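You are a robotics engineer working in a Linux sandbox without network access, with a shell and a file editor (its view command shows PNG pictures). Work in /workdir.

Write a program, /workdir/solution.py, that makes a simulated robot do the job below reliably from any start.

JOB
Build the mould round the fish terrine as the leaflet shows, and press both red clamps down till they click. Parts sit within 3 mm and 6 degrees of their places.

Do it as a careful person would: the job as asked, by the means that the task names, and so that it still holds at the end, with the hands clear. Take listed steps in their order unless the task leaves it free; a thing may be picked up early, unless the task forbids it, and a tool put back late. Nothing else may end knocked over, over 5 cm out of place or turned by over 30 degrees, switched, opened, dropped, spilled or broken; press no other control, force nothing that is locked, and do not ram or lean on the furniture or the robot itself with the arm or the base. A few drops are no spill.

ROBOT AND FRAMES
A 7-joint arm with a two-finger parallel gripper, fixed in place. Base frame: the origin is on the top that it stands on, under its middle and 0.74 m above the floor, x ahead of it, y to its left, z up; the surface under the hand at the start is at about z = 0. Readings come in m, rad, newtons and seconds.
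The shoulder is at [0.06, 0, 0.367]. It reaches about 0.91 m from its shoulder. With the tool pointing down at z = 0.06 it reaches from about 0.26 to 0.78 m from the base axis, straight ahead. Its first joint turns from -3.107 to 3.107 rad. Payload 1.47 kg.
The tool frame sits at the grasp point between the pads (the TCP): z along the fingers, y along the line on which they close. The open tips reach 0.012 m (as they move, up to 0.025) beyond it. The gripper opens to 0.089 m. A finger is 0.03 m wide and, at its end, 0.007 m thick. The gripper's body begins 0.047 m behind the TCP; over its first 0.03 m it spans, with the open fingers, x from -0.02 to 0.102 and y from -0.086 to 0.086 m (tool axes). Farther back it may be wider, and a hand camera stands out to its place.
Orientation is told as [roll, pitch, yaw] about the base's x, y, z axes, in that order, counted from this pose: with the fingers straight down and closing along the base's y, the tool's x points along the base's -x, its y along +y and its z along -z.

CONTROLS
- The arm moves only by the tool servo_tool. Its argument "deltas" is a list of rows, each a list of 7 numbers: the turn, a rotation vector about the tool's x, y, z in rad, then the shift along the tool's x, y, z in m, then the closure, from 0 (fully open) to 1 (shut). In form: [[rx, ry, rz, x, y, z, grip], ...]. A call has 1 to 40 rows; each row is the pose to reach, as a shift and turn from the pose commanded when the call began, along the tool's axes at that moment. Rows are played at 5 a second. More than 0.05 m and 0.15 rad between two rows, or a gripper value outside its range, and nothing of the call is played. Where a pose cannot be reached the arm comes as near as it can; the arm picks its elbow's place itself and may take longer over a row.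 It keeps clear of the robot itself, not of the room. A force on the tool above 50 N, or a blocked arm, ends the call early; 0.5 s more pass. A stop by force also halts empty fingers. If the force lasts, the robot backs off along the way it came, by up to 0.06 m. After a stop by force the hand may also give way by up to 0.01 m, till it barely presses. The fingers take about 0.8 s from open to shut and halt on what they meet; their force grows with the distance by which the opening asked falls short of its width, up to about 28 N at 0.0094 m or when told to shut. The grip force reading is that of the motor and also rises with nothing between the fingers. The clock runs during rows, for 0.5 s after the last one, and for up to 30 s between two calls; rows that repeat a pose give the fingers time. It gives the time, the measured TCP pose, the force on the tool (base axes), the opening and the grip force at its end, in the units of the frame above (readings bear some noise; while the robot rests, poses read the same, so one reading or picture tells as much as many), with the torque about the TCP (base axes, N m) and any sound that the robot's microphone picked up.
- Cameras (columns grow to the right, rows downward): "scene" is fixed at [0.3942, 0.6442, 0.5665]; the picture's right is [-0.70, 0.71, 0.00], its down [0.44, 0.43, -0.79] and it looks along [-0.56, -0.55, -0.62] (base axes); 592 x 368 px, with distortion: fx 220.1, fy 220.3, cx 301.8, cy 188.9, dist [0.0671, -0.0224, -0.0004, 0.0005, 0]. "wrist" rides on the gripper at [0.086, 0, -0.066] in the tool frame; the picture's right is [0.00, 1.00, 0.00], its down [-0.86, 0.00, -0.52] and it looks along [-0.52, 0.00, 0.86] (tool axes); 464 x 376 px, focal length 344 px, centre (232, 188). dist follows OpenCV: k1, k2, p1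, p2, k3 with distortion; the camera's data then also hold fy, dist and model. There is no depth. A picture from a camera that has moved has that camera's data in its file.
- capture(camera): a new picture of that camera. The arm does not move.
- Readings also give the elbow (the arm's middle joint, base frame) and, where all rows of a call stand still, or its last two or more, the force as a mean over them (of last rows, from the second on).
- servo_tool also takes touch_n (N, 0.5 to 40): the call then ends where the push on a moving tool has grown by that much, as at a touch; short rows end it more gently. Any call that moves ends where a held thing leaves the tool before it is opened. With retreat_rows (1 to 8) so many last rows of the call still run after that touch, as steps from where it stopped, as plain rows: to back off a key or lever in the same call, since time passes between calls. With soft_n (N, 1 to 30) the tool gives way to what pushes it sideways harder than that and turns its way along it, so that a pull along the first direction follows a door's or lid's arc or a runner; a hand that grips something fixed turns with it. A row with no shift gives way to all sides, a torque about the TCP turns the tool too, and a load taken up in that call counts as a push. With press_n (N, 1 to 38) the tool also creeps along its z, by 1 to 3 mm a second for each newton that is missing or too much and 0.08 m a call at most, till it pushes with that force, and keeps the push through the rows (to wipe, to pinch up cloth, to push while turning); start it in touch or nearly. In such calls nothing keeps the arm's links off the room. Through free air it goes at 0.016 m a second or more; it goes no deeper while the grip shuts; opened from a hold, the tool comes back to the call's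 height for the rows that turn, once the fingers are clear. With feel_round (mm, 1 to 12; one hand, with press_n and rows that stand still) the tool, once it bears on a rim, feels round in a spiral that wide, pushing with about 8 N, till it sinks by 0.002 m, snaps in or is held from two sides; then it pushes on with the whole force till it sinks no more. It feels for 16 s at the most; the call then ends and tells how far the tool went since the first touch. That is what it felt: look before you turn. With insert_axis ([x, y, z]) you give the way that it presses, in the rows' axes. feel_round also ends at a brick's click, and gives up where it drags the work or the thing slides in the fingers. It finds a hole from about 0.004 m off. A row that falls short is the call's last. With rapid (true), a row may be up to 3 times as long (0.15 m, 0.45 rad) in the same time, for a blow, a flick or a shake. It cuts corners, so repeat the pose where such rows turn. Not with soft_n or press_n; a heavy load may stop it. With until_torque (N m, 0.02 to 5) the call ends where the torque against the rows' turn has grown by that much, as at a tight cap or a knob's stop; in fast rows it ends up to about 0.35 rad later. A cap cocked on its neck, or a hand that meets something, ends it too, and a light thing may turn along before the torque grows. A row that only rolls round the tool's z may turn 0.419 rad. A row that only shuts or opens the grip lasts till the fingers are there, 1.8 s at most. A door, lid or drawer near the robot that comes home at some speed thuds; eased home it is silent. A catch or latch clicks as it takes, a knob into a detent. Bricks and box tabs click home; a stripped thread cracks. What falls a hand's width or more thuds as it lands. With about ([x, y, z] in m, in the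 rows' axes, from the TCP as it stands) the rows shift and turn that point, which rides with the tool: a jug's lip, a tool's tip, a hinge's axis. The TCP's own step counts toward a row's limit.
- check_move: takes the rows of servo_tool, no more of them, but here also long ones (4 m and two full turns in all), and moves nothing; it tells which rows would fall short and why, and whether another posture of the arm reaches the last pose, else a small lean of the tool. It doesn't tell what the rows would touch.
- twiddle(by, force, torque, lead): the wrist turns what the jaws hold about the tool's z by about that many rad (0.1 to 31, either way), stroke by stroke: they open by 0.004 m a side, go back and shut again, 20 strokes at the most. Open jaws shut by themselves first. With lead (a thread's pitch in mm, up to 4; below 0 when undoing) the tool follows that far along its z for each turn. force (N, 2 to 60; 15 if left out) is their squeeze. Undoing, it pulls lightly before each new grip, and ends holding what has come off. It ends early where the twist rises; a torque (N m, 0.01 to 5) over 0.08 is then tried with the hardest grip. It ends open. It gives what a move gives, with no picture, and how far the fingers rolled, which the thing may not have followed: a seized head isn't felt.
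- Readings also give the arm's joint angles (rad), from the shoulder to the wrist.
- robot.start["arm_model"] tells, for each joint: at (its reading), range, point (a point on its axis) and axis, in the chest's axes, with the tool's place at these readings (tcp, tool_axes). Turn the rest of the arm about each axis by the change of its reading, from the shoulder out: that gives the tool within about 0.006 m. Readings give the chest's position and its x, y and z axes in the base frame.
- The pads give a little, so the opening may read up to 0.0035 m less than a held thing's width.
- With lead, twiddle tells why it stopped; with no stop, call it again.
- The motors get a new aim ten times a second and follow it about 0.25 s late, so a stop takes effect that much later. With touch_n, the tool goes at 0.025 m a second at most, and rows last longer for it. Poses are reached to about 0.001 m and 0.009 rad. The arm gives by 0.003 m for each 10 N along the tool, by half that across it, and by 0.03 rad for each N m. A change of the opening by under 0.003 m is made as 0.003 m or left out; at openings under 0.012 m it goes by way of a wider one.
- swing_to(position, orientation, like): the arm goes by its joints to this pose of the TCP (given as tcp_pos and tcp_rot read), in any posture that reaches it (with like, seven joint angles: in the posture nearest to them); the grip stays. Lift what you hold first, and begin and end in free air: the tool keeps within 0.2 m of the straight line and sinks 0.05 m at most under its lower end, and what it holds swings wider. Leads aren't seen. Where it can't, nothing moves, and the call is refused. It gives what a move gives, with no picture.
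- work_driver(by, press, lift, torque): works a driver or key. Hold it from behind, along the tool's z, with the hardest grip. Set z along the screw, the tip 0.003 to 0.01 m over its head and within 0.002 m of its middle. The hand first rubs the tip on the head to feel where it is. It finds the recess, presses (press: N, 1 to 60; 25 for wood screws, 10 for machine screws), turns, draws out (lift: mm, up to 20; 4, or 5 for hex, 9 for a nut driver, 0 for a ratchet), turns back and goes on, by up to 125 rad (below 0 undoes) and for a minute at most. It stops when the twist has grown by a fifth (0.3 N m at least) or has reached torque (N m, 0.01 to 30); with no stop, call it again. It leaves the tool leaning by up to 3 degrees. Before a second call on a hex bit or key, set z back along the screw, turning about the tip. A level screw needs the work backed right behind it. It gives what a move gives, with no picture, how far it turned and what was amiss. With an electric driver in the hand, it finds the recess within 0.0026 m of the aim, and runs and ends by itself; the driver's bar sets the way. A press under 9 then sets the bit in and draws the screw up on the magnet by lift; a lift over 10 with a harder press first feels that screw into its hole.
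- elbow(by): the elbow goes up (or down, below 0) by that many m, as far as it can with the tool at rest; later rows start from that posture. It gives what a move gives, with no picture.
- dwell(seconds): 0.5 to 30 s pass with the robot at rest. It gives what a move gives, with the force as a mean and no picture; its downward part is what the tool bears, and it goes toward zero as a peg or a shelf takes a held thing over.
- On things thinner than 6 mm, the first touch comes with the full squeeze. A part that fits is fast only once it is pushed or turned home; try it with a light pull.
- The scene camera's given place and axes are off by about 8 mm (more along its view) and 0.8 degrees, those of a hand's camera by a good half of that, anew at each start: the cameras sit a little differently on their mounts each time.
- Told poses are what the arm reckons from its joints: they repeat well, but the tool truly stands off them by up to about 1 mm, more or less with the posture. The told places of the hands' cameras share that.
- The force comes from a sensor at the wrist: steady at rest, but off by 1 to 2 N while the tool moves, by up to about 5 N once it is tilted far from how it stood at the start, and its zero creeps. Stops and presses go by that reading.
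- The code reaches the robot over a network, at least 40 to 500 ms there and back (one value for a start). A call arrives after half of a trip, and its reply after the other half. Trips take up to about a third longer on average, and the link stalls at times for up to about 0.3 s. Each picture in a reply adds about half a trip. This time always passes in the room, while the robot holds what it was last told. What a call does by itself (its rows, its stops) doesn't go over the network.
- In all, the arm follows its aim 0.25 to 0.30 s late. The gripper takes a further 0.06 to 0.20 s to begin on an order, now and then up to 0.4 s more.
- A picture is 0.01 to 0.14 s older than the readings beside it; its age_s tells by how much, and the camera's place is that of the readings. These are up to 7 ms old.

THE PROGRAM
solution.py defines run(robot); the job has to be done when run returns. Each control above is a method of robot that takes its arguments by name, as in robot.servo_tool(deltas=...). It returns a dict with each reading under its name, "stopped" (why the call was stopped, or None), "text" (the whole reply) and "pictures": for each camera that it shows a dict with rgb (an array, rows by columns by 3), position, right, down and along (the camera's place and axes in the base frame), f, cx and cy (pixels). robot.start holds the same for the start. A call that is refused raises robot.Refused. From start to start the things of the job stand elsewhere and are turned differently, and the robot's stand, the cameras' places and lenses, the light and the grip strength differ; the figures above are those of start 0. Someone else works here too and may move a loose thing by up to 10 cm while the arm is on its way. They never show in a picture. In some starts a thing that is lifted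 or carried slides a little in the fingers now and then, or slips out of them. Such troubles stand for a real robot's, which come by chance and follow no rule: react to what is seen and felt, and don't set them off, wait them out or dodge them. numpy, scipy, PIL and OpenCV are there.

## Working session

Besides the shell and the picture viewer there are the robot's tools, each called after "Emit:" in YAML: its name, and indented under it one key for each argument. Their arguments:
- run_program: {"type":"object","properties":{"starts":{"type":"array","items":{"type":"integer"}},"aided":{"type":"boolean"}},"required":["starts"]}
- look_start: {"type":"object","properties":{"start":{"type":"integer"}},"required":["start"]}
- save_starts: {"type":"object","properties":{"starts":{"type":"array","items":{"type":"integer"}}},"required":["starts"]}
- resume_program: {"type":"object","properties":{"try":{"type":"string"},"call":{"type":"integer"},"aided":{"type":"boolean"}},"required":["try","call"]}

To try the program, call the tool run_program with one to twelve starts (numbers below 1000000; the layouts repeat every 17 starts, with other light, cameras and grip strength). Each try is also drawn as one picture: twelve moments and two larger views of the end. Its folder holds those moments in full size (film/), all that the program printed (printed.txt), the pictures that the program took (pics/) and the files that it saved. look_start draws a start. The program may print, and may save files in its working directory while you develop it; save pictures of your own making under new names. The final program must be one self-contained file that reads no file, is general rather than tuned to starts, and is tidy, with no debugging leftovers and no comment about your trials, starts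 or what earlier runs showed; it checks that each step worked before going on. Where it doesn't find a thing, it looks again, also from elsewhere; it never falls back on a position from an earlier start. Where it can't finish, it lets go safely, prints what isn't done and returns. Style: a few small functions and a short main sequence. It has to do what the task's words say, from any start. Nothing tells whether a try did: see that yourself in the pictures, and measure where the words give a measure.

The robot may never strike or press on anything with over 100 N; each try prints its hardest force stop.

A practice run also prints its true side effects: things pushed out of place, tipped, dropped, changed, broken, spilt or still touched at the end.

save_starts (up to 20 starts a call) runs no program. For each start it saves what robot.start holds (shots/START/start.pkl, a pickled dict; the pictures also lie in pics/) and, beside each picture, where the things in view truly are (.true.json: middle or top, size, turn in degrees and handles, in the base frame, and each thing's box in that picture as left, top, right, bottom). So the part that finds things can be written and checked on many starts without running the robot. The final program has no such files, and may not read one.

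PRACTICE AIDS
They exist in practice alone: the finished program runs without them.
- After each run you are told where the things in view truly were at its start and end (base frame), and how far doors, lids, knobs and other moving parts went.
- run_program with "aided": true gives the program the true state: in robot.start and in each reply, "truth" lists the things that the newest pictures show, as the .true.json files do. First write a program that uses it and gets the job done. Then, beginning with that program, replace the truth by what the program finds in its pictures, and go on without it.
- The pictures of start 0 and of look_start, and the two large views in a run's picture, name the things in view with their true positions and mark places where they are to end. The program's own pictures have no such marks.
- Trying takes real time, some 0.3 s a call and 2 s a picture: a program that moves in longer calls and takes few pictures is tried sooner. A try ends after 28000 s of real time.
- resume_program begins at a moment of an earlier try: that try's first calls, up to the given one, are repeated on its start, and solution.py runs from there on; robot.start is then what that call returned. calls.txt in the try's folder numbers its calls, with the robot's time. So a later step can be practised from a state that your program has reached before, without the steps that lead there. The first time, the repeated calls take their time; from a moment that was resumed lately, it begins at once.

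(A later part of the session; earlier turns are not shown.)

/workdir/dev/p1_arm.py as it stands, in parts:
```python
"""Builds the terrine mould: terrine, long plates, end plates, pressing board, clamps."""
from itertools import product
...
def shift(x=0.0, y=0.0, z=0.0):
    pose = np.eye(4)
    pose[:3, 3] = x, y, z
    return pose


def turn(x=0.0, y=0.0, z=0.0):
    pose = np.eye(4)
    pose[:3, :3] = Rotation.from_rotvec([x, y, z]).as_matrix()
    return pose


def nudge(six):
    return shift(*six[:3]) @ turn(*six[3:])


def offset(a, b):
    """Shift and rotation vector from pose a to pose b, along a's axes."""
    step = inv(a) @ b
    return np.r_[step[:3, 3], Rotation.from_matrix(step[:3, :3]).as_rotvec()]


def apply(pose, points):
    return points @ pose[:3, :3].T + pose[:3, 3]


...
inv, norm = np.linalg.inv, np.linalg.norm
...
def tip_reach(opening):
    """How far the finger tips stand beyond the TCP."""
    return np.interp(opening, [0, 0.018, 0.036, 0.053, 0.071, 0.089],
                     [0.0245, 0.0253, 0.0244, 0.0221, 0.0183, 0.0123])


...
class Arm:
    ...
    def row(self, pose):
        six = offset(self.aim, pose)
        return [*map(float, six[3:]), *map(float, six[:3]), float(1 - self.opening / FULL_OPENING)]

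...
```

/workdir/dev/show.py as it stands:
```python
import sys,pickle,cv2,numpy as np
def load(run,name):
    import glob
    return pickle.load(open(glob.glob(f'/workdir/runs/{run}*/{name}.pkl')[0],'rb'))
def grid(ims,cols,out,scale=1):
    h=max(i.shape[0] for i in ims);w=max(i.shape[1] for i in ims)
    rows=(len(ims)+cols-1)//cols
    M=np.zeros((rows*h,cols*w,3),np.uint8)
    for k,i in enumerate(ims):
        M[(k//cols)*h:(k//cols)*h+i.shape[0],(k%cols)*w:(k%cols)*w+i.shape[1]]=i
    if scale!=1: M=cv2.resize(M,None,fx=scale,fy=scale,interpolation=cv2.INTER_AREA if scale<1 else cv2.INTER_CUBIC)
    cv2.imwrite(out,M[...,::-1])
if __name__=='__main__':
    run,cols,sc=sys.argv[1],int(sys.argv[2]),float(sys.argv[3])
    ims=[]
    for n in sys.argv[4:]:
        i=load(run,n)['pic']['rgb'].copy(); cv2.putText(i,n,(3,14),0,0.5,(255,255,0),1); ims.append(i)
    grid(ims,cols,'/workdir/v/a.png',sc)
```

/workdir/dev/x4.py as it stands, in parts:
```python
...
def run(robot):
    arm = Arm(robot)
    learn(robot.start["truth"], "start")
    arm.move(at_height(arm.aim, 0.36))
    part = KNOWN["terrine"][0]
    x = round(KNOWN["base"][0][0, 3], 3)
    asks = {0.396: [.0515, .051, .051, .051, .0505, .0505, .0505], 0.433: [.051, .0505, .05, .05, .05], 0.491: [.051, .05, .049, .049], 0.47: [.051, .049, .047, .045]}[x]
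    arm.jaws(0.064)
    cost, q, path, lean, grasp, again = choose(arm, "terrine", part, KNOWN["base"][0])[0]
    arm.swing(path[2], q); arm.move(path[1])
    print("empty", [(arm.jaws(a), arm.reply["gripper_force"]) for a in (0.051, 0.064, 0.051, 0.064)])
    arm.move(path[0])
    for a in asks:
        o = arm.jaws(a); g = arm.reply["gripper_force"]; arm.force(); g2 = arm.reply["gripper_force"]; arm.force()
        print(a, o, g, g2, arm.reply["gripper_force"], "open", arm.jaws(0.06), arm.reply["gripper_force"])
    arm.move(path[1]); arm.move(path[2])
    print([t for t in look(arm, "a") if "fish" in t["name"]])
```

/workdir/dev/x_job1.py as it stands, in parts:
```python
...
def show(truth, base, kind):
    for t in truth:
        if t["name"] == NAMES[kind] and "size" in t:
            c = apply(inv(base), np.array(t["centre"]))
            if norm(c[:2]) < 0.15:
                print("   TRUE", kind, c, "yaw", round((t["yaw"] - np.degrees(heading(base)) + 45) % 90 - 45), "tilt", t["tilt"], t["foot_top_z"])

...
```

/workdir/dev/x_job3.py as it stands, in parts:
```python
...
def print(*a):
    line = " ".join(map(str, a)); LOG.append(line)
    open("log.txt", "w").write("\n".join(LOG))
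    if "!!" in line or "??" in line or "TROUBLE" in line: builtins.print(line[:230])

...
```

Emit:
run_program:
  starts: [1,2,8,11]
  aided: true

```text
start 1: the program ran to its end; ended at 66 s after 40 calls; force stops 0; side effects: none; picture: runs/018_start1/film.png
truly, at the start (base frame, m): mould base middle [0.396, -0.205, 0.016], turned -94.0 degrees; long side plate middle [0.654, -0.333, 0.037], turned 174.0 degrees; end plate middle [0.72, -0.268, 0.037], turned 174.0 degrees; long side plate middle [0.646, -0.404, 0.037], turned 174.0 degrees; end plate middle [0.604, -0.255, 0.037], turned 174.0 degrees; fish terrine middle [0.15, -0.225, 0.029], turned 180.0 degrees; pressing board middle [0.15, -0.301, 0.022], turned 180.0 degrees; bridge clamp middle [0.15, -0.363, 0.051], turned -90.0 degrees; bridge clamp middle [0.15, -0.415, 0.051], turned -90.0 degrees; terrine tray middle [0.15, -0.313, 0.009], turned 180.0 degrees; terrine mould leaflet middle [0.413, -0.584, 0.133], turned 179.0 degrees
truly, at the end (base frame, m): mould base middle [0.396, -0.205, 0.016], turned -94.0 degrees; long side plate middle [0.654, -0.333, 0.037], turned 174.0 degrees; end plate middle [0.72, -0.268, 0.037], turned 174.0 degrees; long side plate middle [0.646, -0.404, 0.037], turned 174.0 degrees; end plate middle [0.604, -0.255, 0.037], turned 174.0 degrees; fish terrine middle [0.15, -0.225, 0.029], turned 180.0 degrees; pressing board middle [0.15, -0.301, 0.022], turned 180.0 degrees; bridge clamp middle [0.15, -0.361, 0.051], turned -90.0 degrees; bridge clamp middle [0.15, -0.413, 0.051], turned -90.0 degrees; terrine tray middle [0.15, -0.313, 0.009], turned 180.0 degrees; terrine mould leaflet middle [0.413, -0.584, 0.133],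 turned 179.0 degrees
empty [(0.0508, 0.1), (0.0639, 0.0), (0.0508, 0.1), (0.0639, 0.0)]
0.0515 0.0524 2.4 3.0 2.4 open 0.0595 0.1
0.051 0.0524 4.8 4.9 4.4 open 0.0605 0.0
0.051 0.0521 6.3 5.7 6.0 open 0.0601 0.1
0.051 0.0521 5.6 5.5 6.1 open 0.0601 0.0
0.0505 0.0521 5.9 5.8 5.5 open 0.0601 0.0
0.0505 0.0524 5.5 5.6 5.7 open 0.0601 0.1
0.0505 0.0521 5.2 5.0 5.5 open 0.0601 0.0
[{'name': 'fish terrine', 'centre': [0.15, -0.225, 0.029], 'size': [0.157, 0.053, 0.05], 'yaw': 180.0, 'tilt': 0, 'foot_top_z': [0.004, 0.054]}]

start 2: the program ran to its end; ended at 54 s after 32 calls; force stops 0; side effects: none; picture: runs/018_start2/film.png
truly, at the start (base frame, m): mould base middle [0.433, -0.172, 0.016], turned 174.0 degrees; long side plate middle [0.69, -0.293, 0.037], turned 180.0 degrees; end plate middle [0.748, -0.221, 0.037], turned 180.0 degrees; long side plate middle [0.69, -0.365, 0.037], turned 180.0 degrees; end plate middle [0.632, -0.221, 0.037], turned 180.0 degrees; fish terrine middle [0.156, -0.221, 0.029], turned -179.0 degrees; pressing board middle [0.157, -0.297, 0.022], turned -179.0 degrees; bridge clamp middle [0.158, -0.358, 0.051], turned -89.0 degrees; bridge clamp middle [0.159, -0.41, 0.051], turned -89.0 degrees; terrine tray middle [0.157, -0.309, 0.009], turned -179.0 degrees
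truly, at the end (base frame, m): mould base middle [0.433, -0.172, 0.016], turned 174.0 degrees; long side plate middle [0.69, -0.293, 0.037], turned 180.0 degrees; end plate middle [0.748, -0.221, 0.037], turned 180.0 degrees; long side plate middle [0.69, -0.365, 0.037], turned 180.0 degrees; end plate middle [0.632, -0.221, 0.037], turned 180.0 degrees; fish terrine middle [0.156, -0.221, 0.029], turned -179.0 degrees; pressing board middle [0.157, -0.297, 0.022], turned -179.0 degrees; bridge clamp middle [0.158, -0.357, 0.051], turned -89.0 degrees; bridge clamp middle [0.159, -0.409, 0.051], turned -89.0 degrees; terrine tray middle [0.157, -0.309, 0.009], turned -179.0 degrees; terrine mould leaflet middle [0.477, -0.568, 0.133], turned 179.0 degrees
empty [(0.0508, 0.2), (0.0639, 0.1), (0.0508, 0.0), (0.0639, 0.0)]
0.051 0.0524 3.6 4.0 3.3 open 0.0605 0.0
0.0505 0.0524 4.4 5.2 4.9 open 0.0605 0.0
0.05 0.0524 4.8 5.3 4.9 open 0.0605 0.0
0.05 0.0524 4.5 4.9 5.2 open 0.0605 0.1
0.05 0.0524 5.0 4.8 4.9 open 0.06 0.1
[{'name': 'fish terrine', 'centre': [0.156, -0.221, 0.029], 'size': [0.157, 0.053, 0.05], 'yaw': -179.0, 'tilt': 0, 'foot_top_z': [0.004, 0.054]}]

start 8: the program ran to its end; ended at 46 s after 28 calls; force stops 0; side effects: none; picture: runs/018_start8/film.png
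truly, at the start (base frame, m): mould base middle [0.491, 0.042, 0.016], turned -132.0 degrees; long side plate middle [0.657, 0.241, 0.037], turned -137.0 degrees; end plate middle [0.65, 0.333, 0.037], turned -137.0 degrees; long side plate middle [0.706, 0.188, 0.037], turned -137.0 degrees; end plate middle [0.565, 0.254, 0.037], turned -137.0 degrees; fish terrine middle [0.23, -0.088, 0.029], turned -135.0 degrees; pressing board middle [0.284, -0.142, 0.022], turned -135.0 degrees; bridge clamp middle [0.327, -0.186, 0.051], turned -45.0 degrees; bridge clamp middle [0.364, -0.222, 0.051], turned -45.0 degrees; terrine tray middle [0.292, -0.151, 0.009], turned -135.0 degrees; terrine mould leaflet middle [0.672, -0.133, 0.133], turned -136.0 degrees
truly, at the end (base frame, m): mould base middle [0.491, 0.042, 0.016], turned -132.0 degrees; long side plate middle [0.657, 0.241, 0.037], turned -137.0 degrees; end plate middle [0.65, 0.333, 0.037], turned -137.0 degrees; long side plate middle [0.706, 0.188, 0.037], turned -137.0 degrees; end plate middle [0.565, 0.254, 0.037], turned -137.0 degrees; fish terrine middle [0.229, -0.088, 0.029], turned -135.0 degrees; pressing board middle [0.284, -0.142, 0.022], turned -135.0 degrees; bridge clamp middle [0.326, -0.185, 0.051], turned -45.0 degrees; bridge clamp middle [0.363, -0.222, 0.051], turned -45.0 degrees; terrine tray middle [0.292, -0.151, 0.009], turned -135.0 degrees; terrine mould leaflet middle [0.672, -0.133, 0.133], turned -136.0 degrees
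empty [(0.0508, 0.0), (0.064, 0.0), (0.0508, 0.1), (0.064, 0.0)]
0.051 0.0524 4.3 3.8 4.2 open 0.0605 0.2
0.05 0.0524 5.1 4.8 4.7 open 0.0601 0.3
0.049 0.0519 8.4 7.7 7.3 open 0.0601 0.1
0.049 0.0519 8.2 8.2 7.6 open 0.0596 0.0
[{'name': 'fish terrine', 'centre': [0.229, -0.088, 0.029], 'size': [0.157, 0.053, 0.05], 'yaw': -135.0, 'tilt': 0, 'foot_top_z': [0.004, 0.054]}]

start 11: the program ran to its end; ended at 44 s after 28 calls; force stops 0; side effects: none; picture: runs/018_start11/film.png
truly, at the start (base frame, m): mould base middle [0.47, -0.311, 0.016], turned 98.0 degrees; long side plate middle [0.695, -0.342, 0.037], turned 179.0 degrees; end plate middle [0.752, -0.271, 0.037], turned 179.0 degrees; long side plate middle [0.693, -0.414, 0.037], turned 179.0 degrees; end plate middle [0.638, -0.269, 0.037], turned 179.0 degrees; fish terrine middle [0.139, -0.224, 0.029], turned -176.0 degrees; pressing board middle [0.144, -0.3, 0.022], turned -176.0 degrees; bridge clamp middle [0.148, -0.362, 0.051], turned -86.0 degrees; bridge clamp middle [0.152, -0.414, 0.051], turned -86.0 degrees; terrine tray middle [0.145, -0.312, 0.009], turned -176.0 degrees; terrine mould leaflet middle [0.517, -0.577, 0.133], turned 180.0 degrees
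truly, at the end (base frame, m): mould base middle [0.47, -0.311, 0.016], turned 98.0 degrees; long side plate middle [0.695, -0.342, 0.037], turned 179.0 degrees; end plate middle [0.752, -0.271, 0.037], turned 179.0 degrees; long side plate middle [0.693, -0.414, 0.037], turned 179.0 degrees; end plate middle [0.638, -0.269, 0.037], turned 179.0 degrees; fish terrine middle [0.138, -0.223, 0.029], turned -176.0 degrees; pressing board middle [0.144, -0.3, 0.022], turned -176.0 degrees; bridge clamp middle [0.148, -0.361, 0.051], turned -86.0 degrees; bridge clamp middle [0.152, -0.413, 0.051], turned -86.0 degrees; terrine tray middle [0.145, -0.312, 0.009], turned -176.0 degrees
empty [(0.0508, 0.0), (0.0641, 0.0), (0.0508, 0.0), (0.0641, 0.0)]
0.051 0.0524 4.1 4.0 3.0 open 0.0596 0.1
0.049 0.052 8.4 8.4 8.1 open 0.0599 0.0
0.047 0.0517 14.4 14.6 14.2 open 0.0605 0.0
0.045 0.0511 18.8 19.5 19.2 open 0.0599 0.0
[{'name': 'fish terrine', 'centre': [0.138, -0.223, 0.029], 'size': [0.157, 0.053, 0.05], 'yaw': -176.0, 'tilt': 0, 'foot_top_z': [0.004, 0.054]}]
```

```bash
cd /workdir; sed -i 's/0.47: \[.051, .049, .047, .045\]/0.47: [.051, .04, 0, 0, .051]/' dev/x4.py; cat dev/p1_arm.py dev/x4.py > solution.py
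```

```text
(no output)
```

Emit:
run_program:
  starts: [11]
  aided: true

```text
start 11: the program ran to its end; ended at 50 s after 32 calls; force stops 0; side effects: none; picture: runs/019_start11/film.png
truly, at the start (base frame, m): mould base middle [0.47, -0.311, 0.016], turned 98.0 degrees; long side plate middle [0.695, -0.342, 0.037], turned 179.0 degrees; end plate middle [0.752, -0.271, 0.037], turned 179.0 degrees; long side plate middle [0.693, -0.414, 0.037], turned 179.0 degrees; end plate middle [0.638, -0.269, 0.037], turned 179.0 degrees; fish terrine middle [0.139, -0.224, 0.029], turned -176.0 degrees; pressing board middle [0.144, -0.3, 0.022], turned -176.0 degrees; bridge clamp middle [0.148, -0.362, 0.051], turned -86.0 degrees; bridge clamp middle [0.152, -0.414, 0.051], turned -86.0 degrees; terrine tray middle [0.145, -0.312, 0.009], turned -176.0 degrees; terrine mould leaflet middle [0.517, -0.577, 0.133], turned 180.0 degrees
truly, at the end (base frame, m): mould base middle [0.47, -0.311, 0.016], turned 98.0 degrees; long side plate middle [0.695, -0.342, 0.037], turned 179.0 degrees; end plate middle [0.752, -0.271, 0.037], turned 179.0 degrees; long side plate middle [0.693, -0.414, 0.037], turned 179.0 degrees; end plate middle [0.638, -0.269, 0.037], turned 179.0 degrees; fish terrine middle [0.138, -0.224, 0.029], turned -176.0 degrees; pressing board middle [0.144, -0.3, 0.022], turned -176.0 degrees; bridge clamp middle [0.148, -0.361, 0.051], turned -86.0 degrees; bridge clamp middle [0.152, -0.412, 0.051], turned -86.0 degrees; terrine tray middle [0.145, -0.312, 0.009], turned -176.0 degrees
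empty [(0.0508, 0.0), (0.0641, 0.0), (0.0508, 0.0), (0.0641, 0.0)]
0.051 0.0524 3.9 3.8 3.0 open 0.0596 0.1
0.04 0.0508 25.0 25.0 24.7 open 0.0605 0.0
0 0.0508 24.7 24.7 24.9 open 0.0605 0.1
0 0.0508 25.1 25.0 24.9 open 0.0605 0.0
0.051 0.0524 4.3 4.3 4.3 open 0.0605 0.0
[{'name': 'fish terrine', 'centre': [0.138, -0.224, 0.029], 'size': [0.157, 0.053, 0.05], 'yaw': -176.0, 'tilt': 0, 'foot_top_z': [0.004, 0.054]}]
```

```bash
cd /workdir; python - <<'E'
import glob,pickle,sys
sys.path.insert(0,'dev')
from show import grid
ims=[pickle.load(open(f,'rb'))['pic']['rgb'] for f in ['runs/018_start1/01_a.pkl','runs/018_start11/01_a.pkl','runs/019_start11/01_a.pkl']]
grid(ims,3,'v/a.png',1)
E
```

```text
(no output)
```

View /workdir/v/a.png

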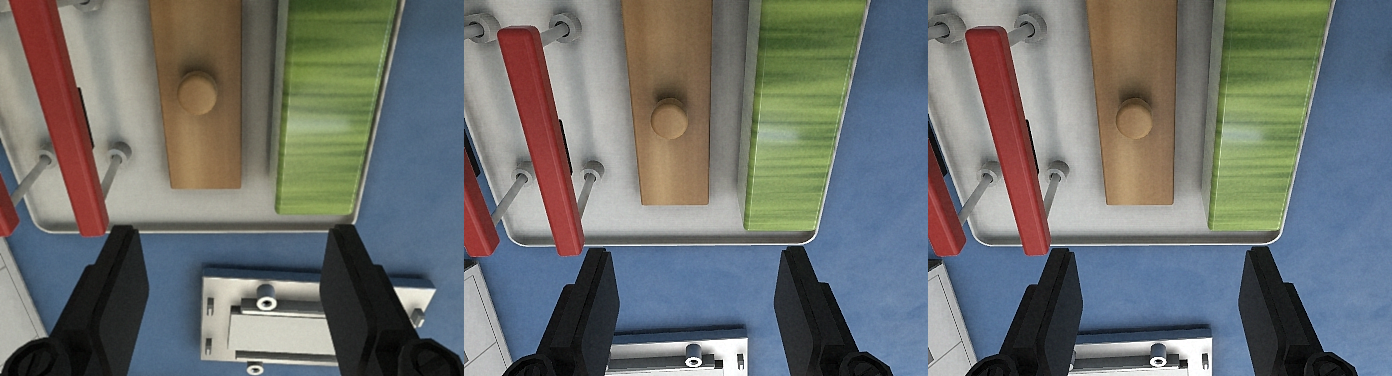

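```bash
cd /workdir; ls runs/016_start2/*.pkl | xargs -n1 basename | head -16 | tr '\n' ' '; python - <<'E'
import glob,pickle,sys
sys.path.insert(0,'dev')
from show import grid
def L(r,p): return [pickle.load(open(f,'rb'))['pic']['rgb'] for f in sorted(glob.glob(f'runs/{r}/*{p}*.pkl'))]
ims=L('016_start2','scan')+L('016_start2','round')+L('016_start2','cal')[:4]+L('016_start2','clamp_hover')[:1]+L('016_start2','clamp_low')[:1]+L('016_start2','clamp_over')[:1]+L('016_start2','clamp_near')[1:]
grid(ims,4,'v/a.png',0.75)
E
```

```text
01_scan.pkl 02_scan.pkl 03_scan.pkl 04_scan.pkl 05_round.pkl 06_round.pkl 07_round.pkl 08_round.pkl 09_cal.pkl 10_cal.pkl 11_cal.pkl 12_cal.pkl 13_cal.pkl 14_terrine_hover.pkl 15_terrine_low.pkl 16_terrine_lifted.pkl xargs: basename: terminated by signal 13
```

View /workdir/v/a.png

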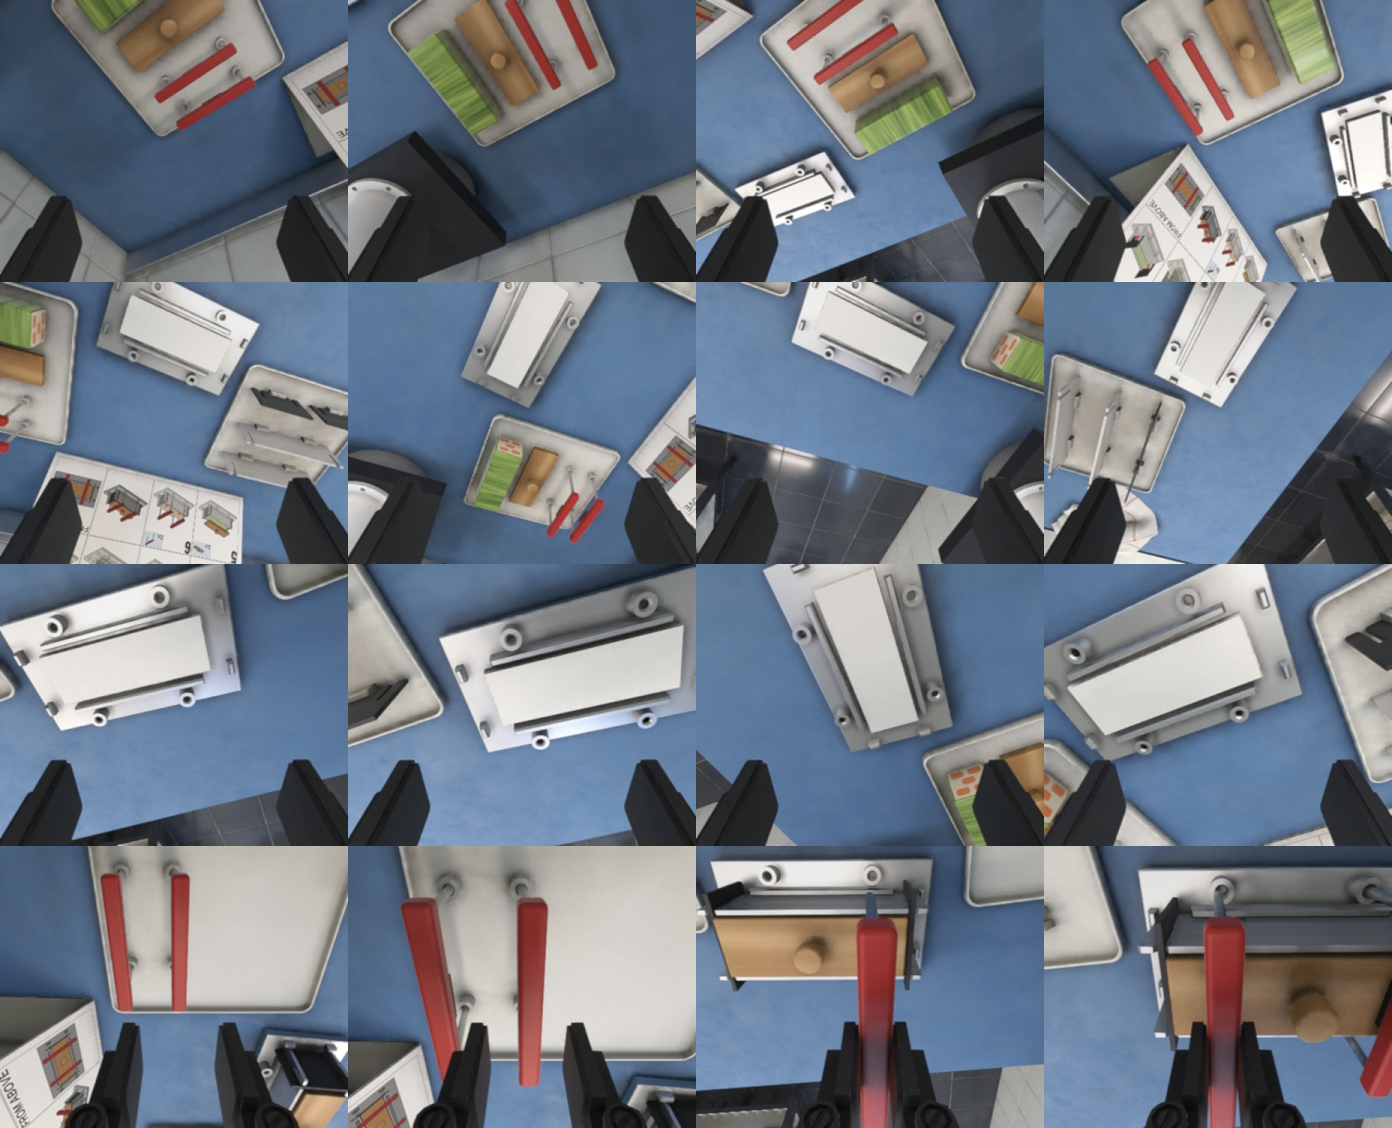

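```bash
cd /workdir; cat > dev/data.py <<'E'
import glob,pickle,os,sys,numpy as np,cv2
sys.path.insert(0,'/workdir/dev')
from p1_arm import *
NAMES = dict(base="mould base", terrine="fish terrine", long="long side plate", end="end plate", board="pressing board", clamp="bridge clamp", tray="terrine tray")
def shots(run,pat=''):
    out=[]
    for f in sorted(glob.glob(f'/workdir/runs/{run}/*{pat}*.pkl'),key=lambda f:int(os.path.basename(f).split('_')[0])):
        d=pickle.load(open(f,'rb'));d['name']=os.path.basename(f)[:-4];out.append(d)
    return out
def truths(d,kind):
    out=[]
    for t in d['truth']:
        if t['name']==NAMES[kind] and 'size' in t:
            p=shift(*t["centre"]) @ turn(z=np.radians(t["yaw"] + 90 * (kind == "clamp"))) @ shift(z=-t["size"][2] / 2)
            if all(norm(p[:3,3]-o[:3,3])>1e-3 for o in out): out.append(p)
    return out
def runs(pat): return sorted([os.path.basename(r) for r in glob.glob(f'/workdir/runs/{pat}')],key=lambda r:(r[:3],int(r.split('start')[1])))
E
cat > dev/col.py <<'E'
from data import *
np.set_printoptions(precision=0,suppress=True,linewidth=200)
spots=dict(terrine=[(x,y,.05) for x in(-.05,-.02,.02,.05) for y in(-.01,.01)],board=[(x,y,.01) for x in(-.06,-.04,.04,.06) for y in(-.01,.01)],
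 base=[(x,y,.026) for x in(-.06,0,.06) for y in(-.01,.01)],slab=[(x,y,.016) for x in(-.09,-.02,.02,.09) for y in(-.053,.053)],table=[(x,y,0) for x in(-.08,0,.08) for y in(-.085,.085)],
 clamp=[(x,0,.086) for x in(-.04,-.02,0,.02,.04)],end=[(x,0,.045) for x in(-.02,0,.02)],long=[(x,0,.045) for x in(-.06,-.02,0,.02,.06)])
for k,pts in spots.items():
    print(k)
    rows=[]
    for r in runs('01[567]_*'):
        vals=[]
        for d in shots(r,'scan')+shots(r,'round')+shots(r,'cal')+shots(r,'terrine_hover'):
            pic=d['pic'];R=np.column_stack([pic['right'],pic['down'],pic['along']]);hsv=cv2.cvtColor(cv2.blur(pic['rgb'],(3,3)),cv2.COLOR_RGB2HSV)
            for T in truths(d,k if k in NAMES else 'base'):
                if k in('end','long') and abs(apply(inv(T),pic['position'])[1])<0.15: continue
                q=(apply(T,np.array(pts))-pic['position'])@R;uv=(q[:,:2]/q[:,2:]*pic['f']+[pic['cx'],pic['cy']]).astype(int)
                for u,v in uv:
                    if 0<=u<464 and 0<=v<235: vals.append(hsv[v,u].astype(float))
        if vals:
            vals=np.array(vals)
            if k=='clamp': vals[:,0]=(vals[:,0]+90)%180-90
            rows.append(np.percentile(vals,[15,50,85],axis=0).T.ravel())
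    rows=np.array(rows);print('  min',rows.min(0),'\n  med',np.median(rows,0),'\n  max',rows.max(0))
E
cd dev; python col.py
```

```text
terrine
  min [ 33.  35.  36.  79.  91.  99.  92. 114. 123.] 
  med [ 39.  40.  42.  99. 115. 121. 122. 146. 160.] 
  max [ 43.  44.  47. 122. 126. 135. 153. 170. 195.]
board
  min [ 14.  15.  15.  82.  94. 108.  96. 108. 128.] 
  med [ 15.  16.  16. 106. 115. 125. 134. 148. 169.] 
  max [ 17.  17. 105. 129. 137. 149. 153. 179. 191.]
base
  min [  0.   0.   9.   0.   1.   2. 104. 184. 186.] 
  med [ 36.  42.  54.   5.   8.   9. 215. 222. 235.] 
  max [113. 120. 120.  28.  29. 135. 252. 255. 255.]
slab
  min [  0.  10.  18.   0.   3.   7.  98. 106. 114.] 
  med [ 60.  98. 109.   6.  11.  21. 138. 185. 236.] 
  max [118. 120. 155.  26.  40.  62. 236. 254. 255.]
table
  min [103. 106. 106.  48.  90.  94.  86. 103. 112.] 
  med [107. 107. 108.  96. 106. 111. 125. 138. 151.] 
  max [108. 108. 109. 120. 122. 127. 163. 174. 189.]
clamp
  min [-60.  -1.   0.   9. 121. 150.  85. 106. 122.] 
  med [  1.   1.   1. 146. 168. 176. 128. 146. 161.] 
  max [  2.   2.  10. 181. 184. 189. 170. 177. 191.]
end
  min [ 0. 12. 15.  5.  6.  6. 33. 35. 38.] 
  med [ 88.  98. 109.  20.  21.  31.  46.  48.  51.] 
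  max [118. 135. 135.  50.  50.  50.  66.  66.  66.]
long
  min [10. 14. 15.  4.  5.  5. 86. 90. 97.] 
  med [ 26.  30.  34.  11.  12.  14. 139. 144. 148.] 
  max [109. 116. 127.  37.  38.  40. 171. 171. 171.]
```

```bash
cd /workdir; cat > dev/p2_eye.py <<'E'


# ---------------------------------------------------------------- what things look like

# Hue (OpenCV's 0 to 180), its tolerance, and the ranges of saturation and value.
COLOURS = dict(green=(40, 14, (55, 255), (35, 255)), wood=(16, 7, (55, 255), (45, 255)),
               red=(0, 7, (85, 255), (40, 255)), blue=(107, 10, (65, 255), (35, 255)),
               black=(0, 90, (0, 110), (0, 80)), steel=(0, 90, (0, 60), (70, 255)))
AXES = np.eye(3)


def box_edges(middle, size, radius=0.0, step=0.006, top_only=False):
    """Rows of (point, direction, normal, normal, radius) along the rounded edges of a box."""
    half, rows = np.array(size) / 2 - radius, []
    for along, s, t in product(range(3), (-1, 1), (-1, 1)):
        a, b = s * AXES[(along + 1) % 3], t * AXES[(along + 2) % 3]
        count = round(2 * half[along] / step)
        if not top_only or a[2] + b[2] > 0:
            rows += [np.r_[middle + (a + b + AXES[along] * ((2 * k + 1) / count - 1)) * half,
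                           AXES[along], a, b, radius] for k in range(count)]
    return rows


def ring_edges(middle, radius, count=12):
    """The same rows round the top rim of an upright cylinder."""
    outward = [np.array([np.cos(a), np.sin(a), 0]) for a in np.arange(count) * 2 * np.pi / count]
    return [np.r_[middle + radius * out, np.cross(AXES[2], out), AXES[2], out, 0] for out in outward]


def spots(colour, xs, ys, zs):
    return [(colour, point) for point in product(xs, ys, zs)]


class Shape:
    """A thing's edges and coloured spots: x along it, z up, the origin under its middle."""

    def __init__(self, name, size, edges, paint):
        self.name, self.size, self.edges = name, np.array(size), np.array(edges)
        self.colours = np.array([list(COLOURS).index(colour) for colour, _ in paint])
        self.spots = np.array([point for _, point in paint], float)
        self.corners = np.array(list(product((-0.5, 0.5), (-0.5, 0.5), (0, 1)))) * size


def plate(name, length, colour, slot_at, slot_z):
    edges = box_edges((0, 0, 0.033), (length, 0.004, 0.066))
    edges = [row for row in edges if abs(abs(row[0]) - slot_at) > 0.005 or abs(row[2] - slot_z) > 0.001]
    return Shape(name, (length, 0.004, 0.066), edges,
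                 spots(colour, np.linspace(-0.45, 0.45, 5) * length, [0], (0.025, 0.045, 0.062)))


SOCKETS = list(product((-0.05, 0.05), (-0.052, 0.052), [0.032]))
RIM = sum((ring_edges(socket, 0.0085) for socket in SOCKETS),
          box_edges((0, 0, 0.008), (0.22, 0.13, 0.016), 0.001, top_only=True))
SURROUNDINGS = (spots("steel", (-0.1, -0.075, 0, 0.075, 0.1), (-0.055, 0.055), [0.016])
                + spots("blue", (-0.1, -0.05, 0, 0.05, 0.1), (-0.076, 0.076), [0.012])
                + spots("blue", (-0.121, 0.121), (-0.05, 0, 0.05), [0.012]))
MOULD = Shape("mould", (0.22, 0.13, 0.032), RIM, SURROUNDINGS)
BASE = Shape("mould base", (0.22, 0.13, 0.032),
             RIM + box_edges((0, 0, 0.021), (0.161, 0.056, 0.01), 0.0005, top_only=True),
             SURROUNDINGS + spots("steel", (-0.06, 0, 0.06), (-0.015, 0.015), [0.026]))
TERRINE = Shape("terrine", (0.157, 0.053, 0.05), box_edges((0, 0, 0.025), (0.157, 0.053, 0.05), 0.003),
                spots("green", np.linspace(-0.07, 0.07, 7), (-0.018, 0, 0.018), [0.05]))
LONG_PLATE = plate("long plate", 0.194, "steel", 0.084, 0.066)
END_PLATE = plate("end plate", 0.092, "black", 0.031, 0)
BOARD = Shape("pressing board", (0.16, 0.055, 0.036), box_edges((0, 0, 0.005), (0.16, 0.055, 0.01), 0.001),
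              spots("wood", np.linspace(-0.072, 0.072, 7), (-0.02, 0, 0.02), [0.01]))
CLAMP = Shape("clamp", (0.122, 0.014, 0.093),
              box_edges((0, 0, 0.086), (0.122, 0.014, 0.014), 0.002, 0.004)
              + box_edges((-0.052, 0, 0.042), (0.006, 0.006, 0.074), 0.003)
              + box_edges((0.052, 0, 0.042), (0.006, 0.006, 0.074), 0.003),
              spots("red", np.linspace(-0.054, 0.054, 9), [0], [0.088]))


# ---------------------------------------------------------------- finding things in pictures

class View:
    """A picture of the hand camera, with its colours and its distances to edges by direction."""

    def __init__(self, picture, covers):
        self.told = shift(*picture["position"])
        self.told[:3, :3] = Rotation.from_matrix(
            np.column_stack([picture["right"], picture["down"], picture["along"]])).as_matrix()
        self.camera = self.told
        self.focus, self.middle = picture["f"], np.array([picture["cx"], picture["cy"]]) - 0.5
        self.rgb = picture["rgb"].astype(np.float32)
        smooth = cv2.GaussianBlur(picture["rgb"], (0, 0), 0.9)
        h, s, v = cv2.split(cv2.cvtColor(smooth, cv2.COLOR_RGB2HSV).astype(int))
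        self.colours = np.array([(abs((h - hue + 90) % 180 - 90) <= width) & (s >= s0) & (s <= s1)
                                 & (v >= v0) & (v <= v1) for hue, width, (s0, s1), (v0, v1) in COLOURS.values()])
        dx, dy = (cv2.Sobel(smooth, cv2.CV_32F, *d) for d in ((1, 0), (0, 1)))
        across = 0.5 * np.arctan2((2 * dx * dy).sum(2), (dx * dx - dy * dy).sum(2))
        edges = cv2.Canny(smooth, 18, 36, L2gradient=True) > 0
        self.distance = np.array([cv2.distanceTransform(
            np.uint8(~(edges & (abs(np.cos(across - a)) < 0.3))), cv2.DIST_L2, 3) for a in np.arange(12) * np.pi / 12])
        self.clear = np.zeros(edges.shape, np.uint8)
        self.clear[3:-3, 3:-3] = 1
        self.covers = covers

    def aim(self, mount):
        """Takes up the camera's true place on its mount and blanks what the covers hide."""
        self.camera = self.told @ mount
        self.free = self.clear.copy()
        for corners in self.covers:
            cv2.fillConvexPoly(self.free, cv2.convexHull(self.pixels(apply(inv(self.camera), corners)).astype(np.int32)), 0)
        return self

    def pixels(self, points):
        return points[..., :2] / np.maximum(points[..., 2:], 0.01) * self.focus + self.middle

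    def inside(self, pixels):
        """The nearest row and column, and whether the view is free there."""
        u, v = (np.clip(pixels[..., k] + 0.5, 0, self.free.shape[1 - k] - 1).astype(int) for k in (0, 1))
        return v, u, self.free[v, u] > 0

    def outline(self, edges, poses):
        """Pixels and directions of a shape's edges at these poses, and which of them show."""
        local = (inv(self.camera) @ poses).astype(np.float32)
        rot, origin = np.swapaxes(local[..., :3, :3], -1, -2), local[..., None, :3, 3]
        point, along, a, b, radius = np.split(edges.astype(np.float32), (3, 6, 9, 12), 1)
        sight = -origin @ local[..., :3, :3] - point
        front_a, front_b = (sight * a).sum(-1, keepdims=True), (sight * b).sum(-1, keepdims=True)
        bulge = (a * abs(front_b) + b * abs(front_a)) / (np.hypot(front_a, front_b) + 1e-9)
        point = (point + radius * bulge) @ rot + origin
        shows = (front_a * front_b < 0) | ((front_a > 0) & (radius < 0.0015))
        along = along @ rot
        return self.pixels(point), along[..., :2] * point[..., 2:] - point[..., :2] * along[..., 2:], shows[..., 0]

    def match(self, shape, pose, reach):
        """The shape's edges that show, where the picture has each, its normal and its contrast."""
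        at, along, shows = self.outline(shape.edges, pose)
        shows &= self.inside(at)[2]
        at, along = at[shows], along[shows] / norm(along[shows], axis=1, keepdims=True)
        normal, steps = along[:, ::-1] * (1, -1), np.arange(-reach - 1, reach + 1.1, 0.25)
        if not len(at):
            return shape.edges[shows], at, normal, at[:, 0]
        line = at[:, None] + steps[:, None] * normal[:, None]
        profile = sum(cv2.remap(self.rgb, np.float32(line + k * along[:, None]), None, cv2.INTER_CUBIC,
                                borderMode=cv2.BORDER_REPLICATE) for k in (-2, -1, 0, 1, 2)) / 5
        slope, steps = norm(profile[:, 6:] - profile[:, :-6], axis=2), steps[4:-4]
        left, mid, right = slope[:, :-2], slope[:, 1:-1], slope[:, 2:]
        peaks = np.sqrt(mid) * (mid > left) * (mid >= right)
        best = np.arange(len(at)), (peaks * np.exp(-0.5 * (steps / reach) ** 2)).argmax(1)
        fine = 0.125 * (left - right)[best] / np.minimum((left - 2 * mid + right)[best], -1e-6)
        found = at + (steps[best[1]] + fine.clip(-0.25, 0.25))[:, None] * normal
        return shape.edges[shows], found, normal, peaks[best] ** 2


def rate(views, shape, poses, blur):
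    """How well each pose fits the views (0 to 1), with edges up to blur pixels off."""
    edges = shape.edges[::max(1, len(shape.edges) // 70)]
    hits, edge_count, painted, spot_count = 0, 6, 0, 1.5
    for view in views:
        at, along, shows = view.outline(edges, poses)
        v, u, free = view.inside(at)
        direction = np.rint(np.arctan2(along[..., 1], along[..., 0]) * 12 / np.pi).astype(int) % 12
        hits = hits + (np.maximum(0, 1 - view.distance[direction, v, u] / blur) * (shows & free)).sum(1)
        edge_count = edge_count + (shows & free).sum(1)
        local = inv(view.camera) @ poses
        v, u, free = view.inside(view.pixels(shape.spots @ local[:, :3, :3].transpose(0, 2, 1) + local[:, None, :3, 3]))
        painted, spot_count = painted + (view.colours[shape.colours, v, u] & free).sum(1), spot_count + free.sum(1)
    return hits / edge_count * (painted / spot_count) ** 2


def scatter(poses, spread, count, random):
    """Poses at random within the spread (shifts and turns) of the given ones."""
    six = random.uniform(-1, 1, (count, 6)) * spread
    nudges = np.tile(np.eye(4), (count, 1, 1))
    nudges[:, :3, 3], nudges[:, :3, :3] = six[:, :3], Rotation.from_rotvec(six[:, 3:]).as_matrix()
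    return poses[np.arange(count) % len(poses)] @ nudges


def refine(views, shape, pose, give, mount=None):
    """Fits the shape's edges to the views; give tells how far each shift and turn may go.

    With a mount, that is fitted too. Gives the pose, the mount and the share of edges that agree.
    """
    give = np.r_[give, MOUNT_PLAY if mount is not None else np.zeros(6)]
    x, free = np.zeros(12), np.flatnonzero(give)
    for reach in (8, 5, 3, 2, 2):
        found = [view.match(shape, nudge_pair(view, pose, x), reach) for view in views]

        def misses(y):
            return np.concatenate([((view.outline(edges, nudge_pair(view, pose, y))[0] - at) * normal).sum(1)
                                   for view, (edges, at, normal, _) in zip(views, found)])

        contrast = np.concatenate([f[3] for f in found])
        slopes = np.array([(misses(x + 5e-4 * np.eye(12)[k]) - misses(x)) / 5e-4 * give[k] for k in free]).T
        miss = misses(x)
        for _ in range(4):
            weight = (contrast > 8) * np.minimum(1, contrast / 40) / (1 + (4 * miss / reach) ** 2) / 2
            step = -np.linalg.solve(slopes.T * weight @ slopes + np.eye(len(free)),
                                    slopes.T @ (weight * miss) + x[free] / give[free])
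            x[free] += step * give[free]
            miss = miss + slopes @ step
    agree = ((abs(miss) < 1.2) & (contrast > 8)).sum() / (len(miss) + 5)
    return pose @ nudge(x[:6]), nudge(x[6:]), agree


def nudge_pair(view, pose, x):
    return view.camera @ inv(view.camera @ nudge(x[6:])) @ pose @ nudge(x[:6])


MOUNT_PLAY = (0.006, 0.006, 0.006, 0.01, 0.01, 0.01)


def hand_covers(tool, opening):
    """Corners of boxes round the two fingers."""
    side, tip = opening / 2, tip_reach(opening)
    boxes = [((-0.018, 0.018), (side - 0.002, side + 0.011), (-0.02, tip + 0.002)),
             ((-0.02, 0.02), (side - 0.002, side + 0.022), (-0.02, tip - 0.022)),
             ((-0.02, 0.022), (side - 0.002, side + 0.045), (-0.03, tip - 0.036))]
    return [apply(tool, np.array(list(product(*box))) * (1, sign, 1)) for box in boxes for sign in (-1, 1)]
E
cat >> dev/data.py <<'E'
exec(open('/workdir/dev/p2_eye.py').read())
np.set_printoptions(precision=4,suppress=True,linewidth=200)
SH=dict(base=BASE,terrine=TERRINE,long=LONG_PLATE,end=END_PLATE,board=BOARD,clamp=CLAMP)
def view(d,mount=np.eye(4),covers=()): return View(d['pic'],hand_covers(d['tool'],d['opening'])+list(covers)).aim(mount)
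def draw(v,items,scale=2,reach=2):
    im=v.rgb.copy(); im[v.free==0]=im[v.free==0]*0.7+[40,0,40]
    im=cv2.resize(im.clip(0,255).astype(np.uint8),None,fx=scale,fy=scale,interpolation=cv2.INTER_CUBIC)
    for shape,pose in items:
        e,found,n,c=v.match(shape,pose,reach);at=v.outline(e,pose)[0]
        for a,f,cc in zip(at,found,c):
            ok=norm(a-f)<1.2 and cc>8
            cv2.circle(im,tuple(np.int32(((a+.5)*scale-.5)*16)),16,(0,255,0) if ok else (255,0,255),-1,cv2.LINE_AA,4)
    return im
from show import grid
E
cat > dev/t1.py <<'E'
from data import *
import time
M={}
for r in runs('01[56]_*'):
    ds=shots(r,'round')+shots(r,'cal');T=truths(ds[-1],'base')[0]
    t=time.time();vs=[view(d) for d in ds];t1=time.time()
    P,m=T,np.eye(4)
    for it in range(3):
        P,dm,ag=refine(vs,BASE,P,(.01,.01,0,0,0,.05),m);m=m@dm
        for v in vs:v.aim(m)
    M[r]=m,P
    each=np.array([offset(P,refine([v],BASE,P,(.01,.01,0,0,0,.05))[0])[[0,1,5]] for v in vs])
    print(r,offset(T,P)[[0,1,5]],offset(np.eye(4),m),round(ag,2),each.std(0),round(t1-t,2),round(time.time()-t1,2))
    if r=='016_start2': grid([draw(v,[(BASE,P)]) for v in vs[5:9]],2,'../v/a.png',0.8)
pickle.dump(M,open('mounts.pkl','wb'))
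E
cd dev; python t1.py
```

```text
015_start3 [ 0.0013 -0.0004 -0.0079] [-0.001   0.005  -0.0036 -0.0005 -0.0025 -0.0017] 0.91 [0.0002 0.0003 0.0017] 0.52 0.56
015_start6 [0.0016 0.0003 0.0066] [ 0.0016  0.0039  0.0001 -0.0059 -0.0007  0.002 ] 0.96 [0.0003 0.0001 0.001 ] 0.5 0.57
015_start11 [ 0.0003  0.0003 -0.0049] [ 0.0004 -0.0042 -0.0116 -0.0028 -0.0011  0.013 ] 0.95 [0.0003 0.0001 0.0009] 0.45 0.59
016_start0 [ 0.0011 -0.0002 -0.0053] [-0.0007  0.0034 -0.0119 -0.0088 -0.0004 -0.0055] 0.97 [0.0002 0.0002 0.0011] 0.44 0.57
016_start1 [-0.0014 -0.     -0.0098] [ 0.001   0.0049  0.001  -0.0053 -0.0123  0.0074] 0.94 [0.0003 0.0002 0.0015] 0.43 0.57
016_start2 [ 0.0005 -0.0001 -0.    ] [-0.0026 -0.0006 -0.0033  0.002  -0.0007  0.0011] 0.92 [0.0001 0.0002 0.0014] 0.41 0.58
016_start4 [ 0.0003 -0.0004  0.0024] [-0.0007  0.0007 -0.0009 -0.0082  0.0018 -0.0006] 0.95 [0.0003 0.0001 0.0013] 0.42 0.57
016_start5 [ 0.      0.0004 -0.0048] [-0.0043  0.0011 -0.0065 -0.0048 -0.004   0.0049] 0.95 [0.0001 0.0002 0.0007] 0.41 0.57
016_start7 [ 0.0002 -0.0004  0.0032] [-0.0001  0.0024 -0.0079  0.0008  0.0072 -0.0031] 0.95 [0.0002 0.0002 0.0007] 0.42 0.58
016_start9 [-0.0003 -0.0002 -0.008 ] [ 0.0023  0.0029 -0.006  -0.0077  0.0022  0.004 ] 0.93 [0.0004 0.0002 0.0011] 0.42 0.57
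016_start10 [ 0.0004  0.0002 -0.0139] [-0.0019 -0.0013  0.0071  0.0026 -0.0039  0.008 ] 0.95 [0.0002 0.0002 0.0014] 0.42 0.57
016_start12 [-0.0005  0.0003 -0.0098] [ 0.0041  0.0058 -0.0032  0.0019  0.0093 -0.0061] 0.96 [0.0002 0.0002 0.0006] 0.43 0.57
016_start13 [ 0.0009 -0.0001 -0.0045] [ 0.0018  0.0016  0.0055  0.0013 -0.0127  0.0022] 0.91 [0.0004 0.0002 0.0012] 0.41 0.57
016_start14 [-0.0022  0.      0.0062] [ 0.0029 -0.0004 -0.0002 -0.0069  0.001  -0.0015] 0.95 [0.0005 0.0001 0.0013] 0.42 0.57
016_start15 [0.0004 0.0003 0.0026] [ 0.0058 -0.0021 -0.0007 -0.0048 -0.0114  0.0095] 0.96 [0.0002 0.0003 0.0007] 0.41 0.54
```

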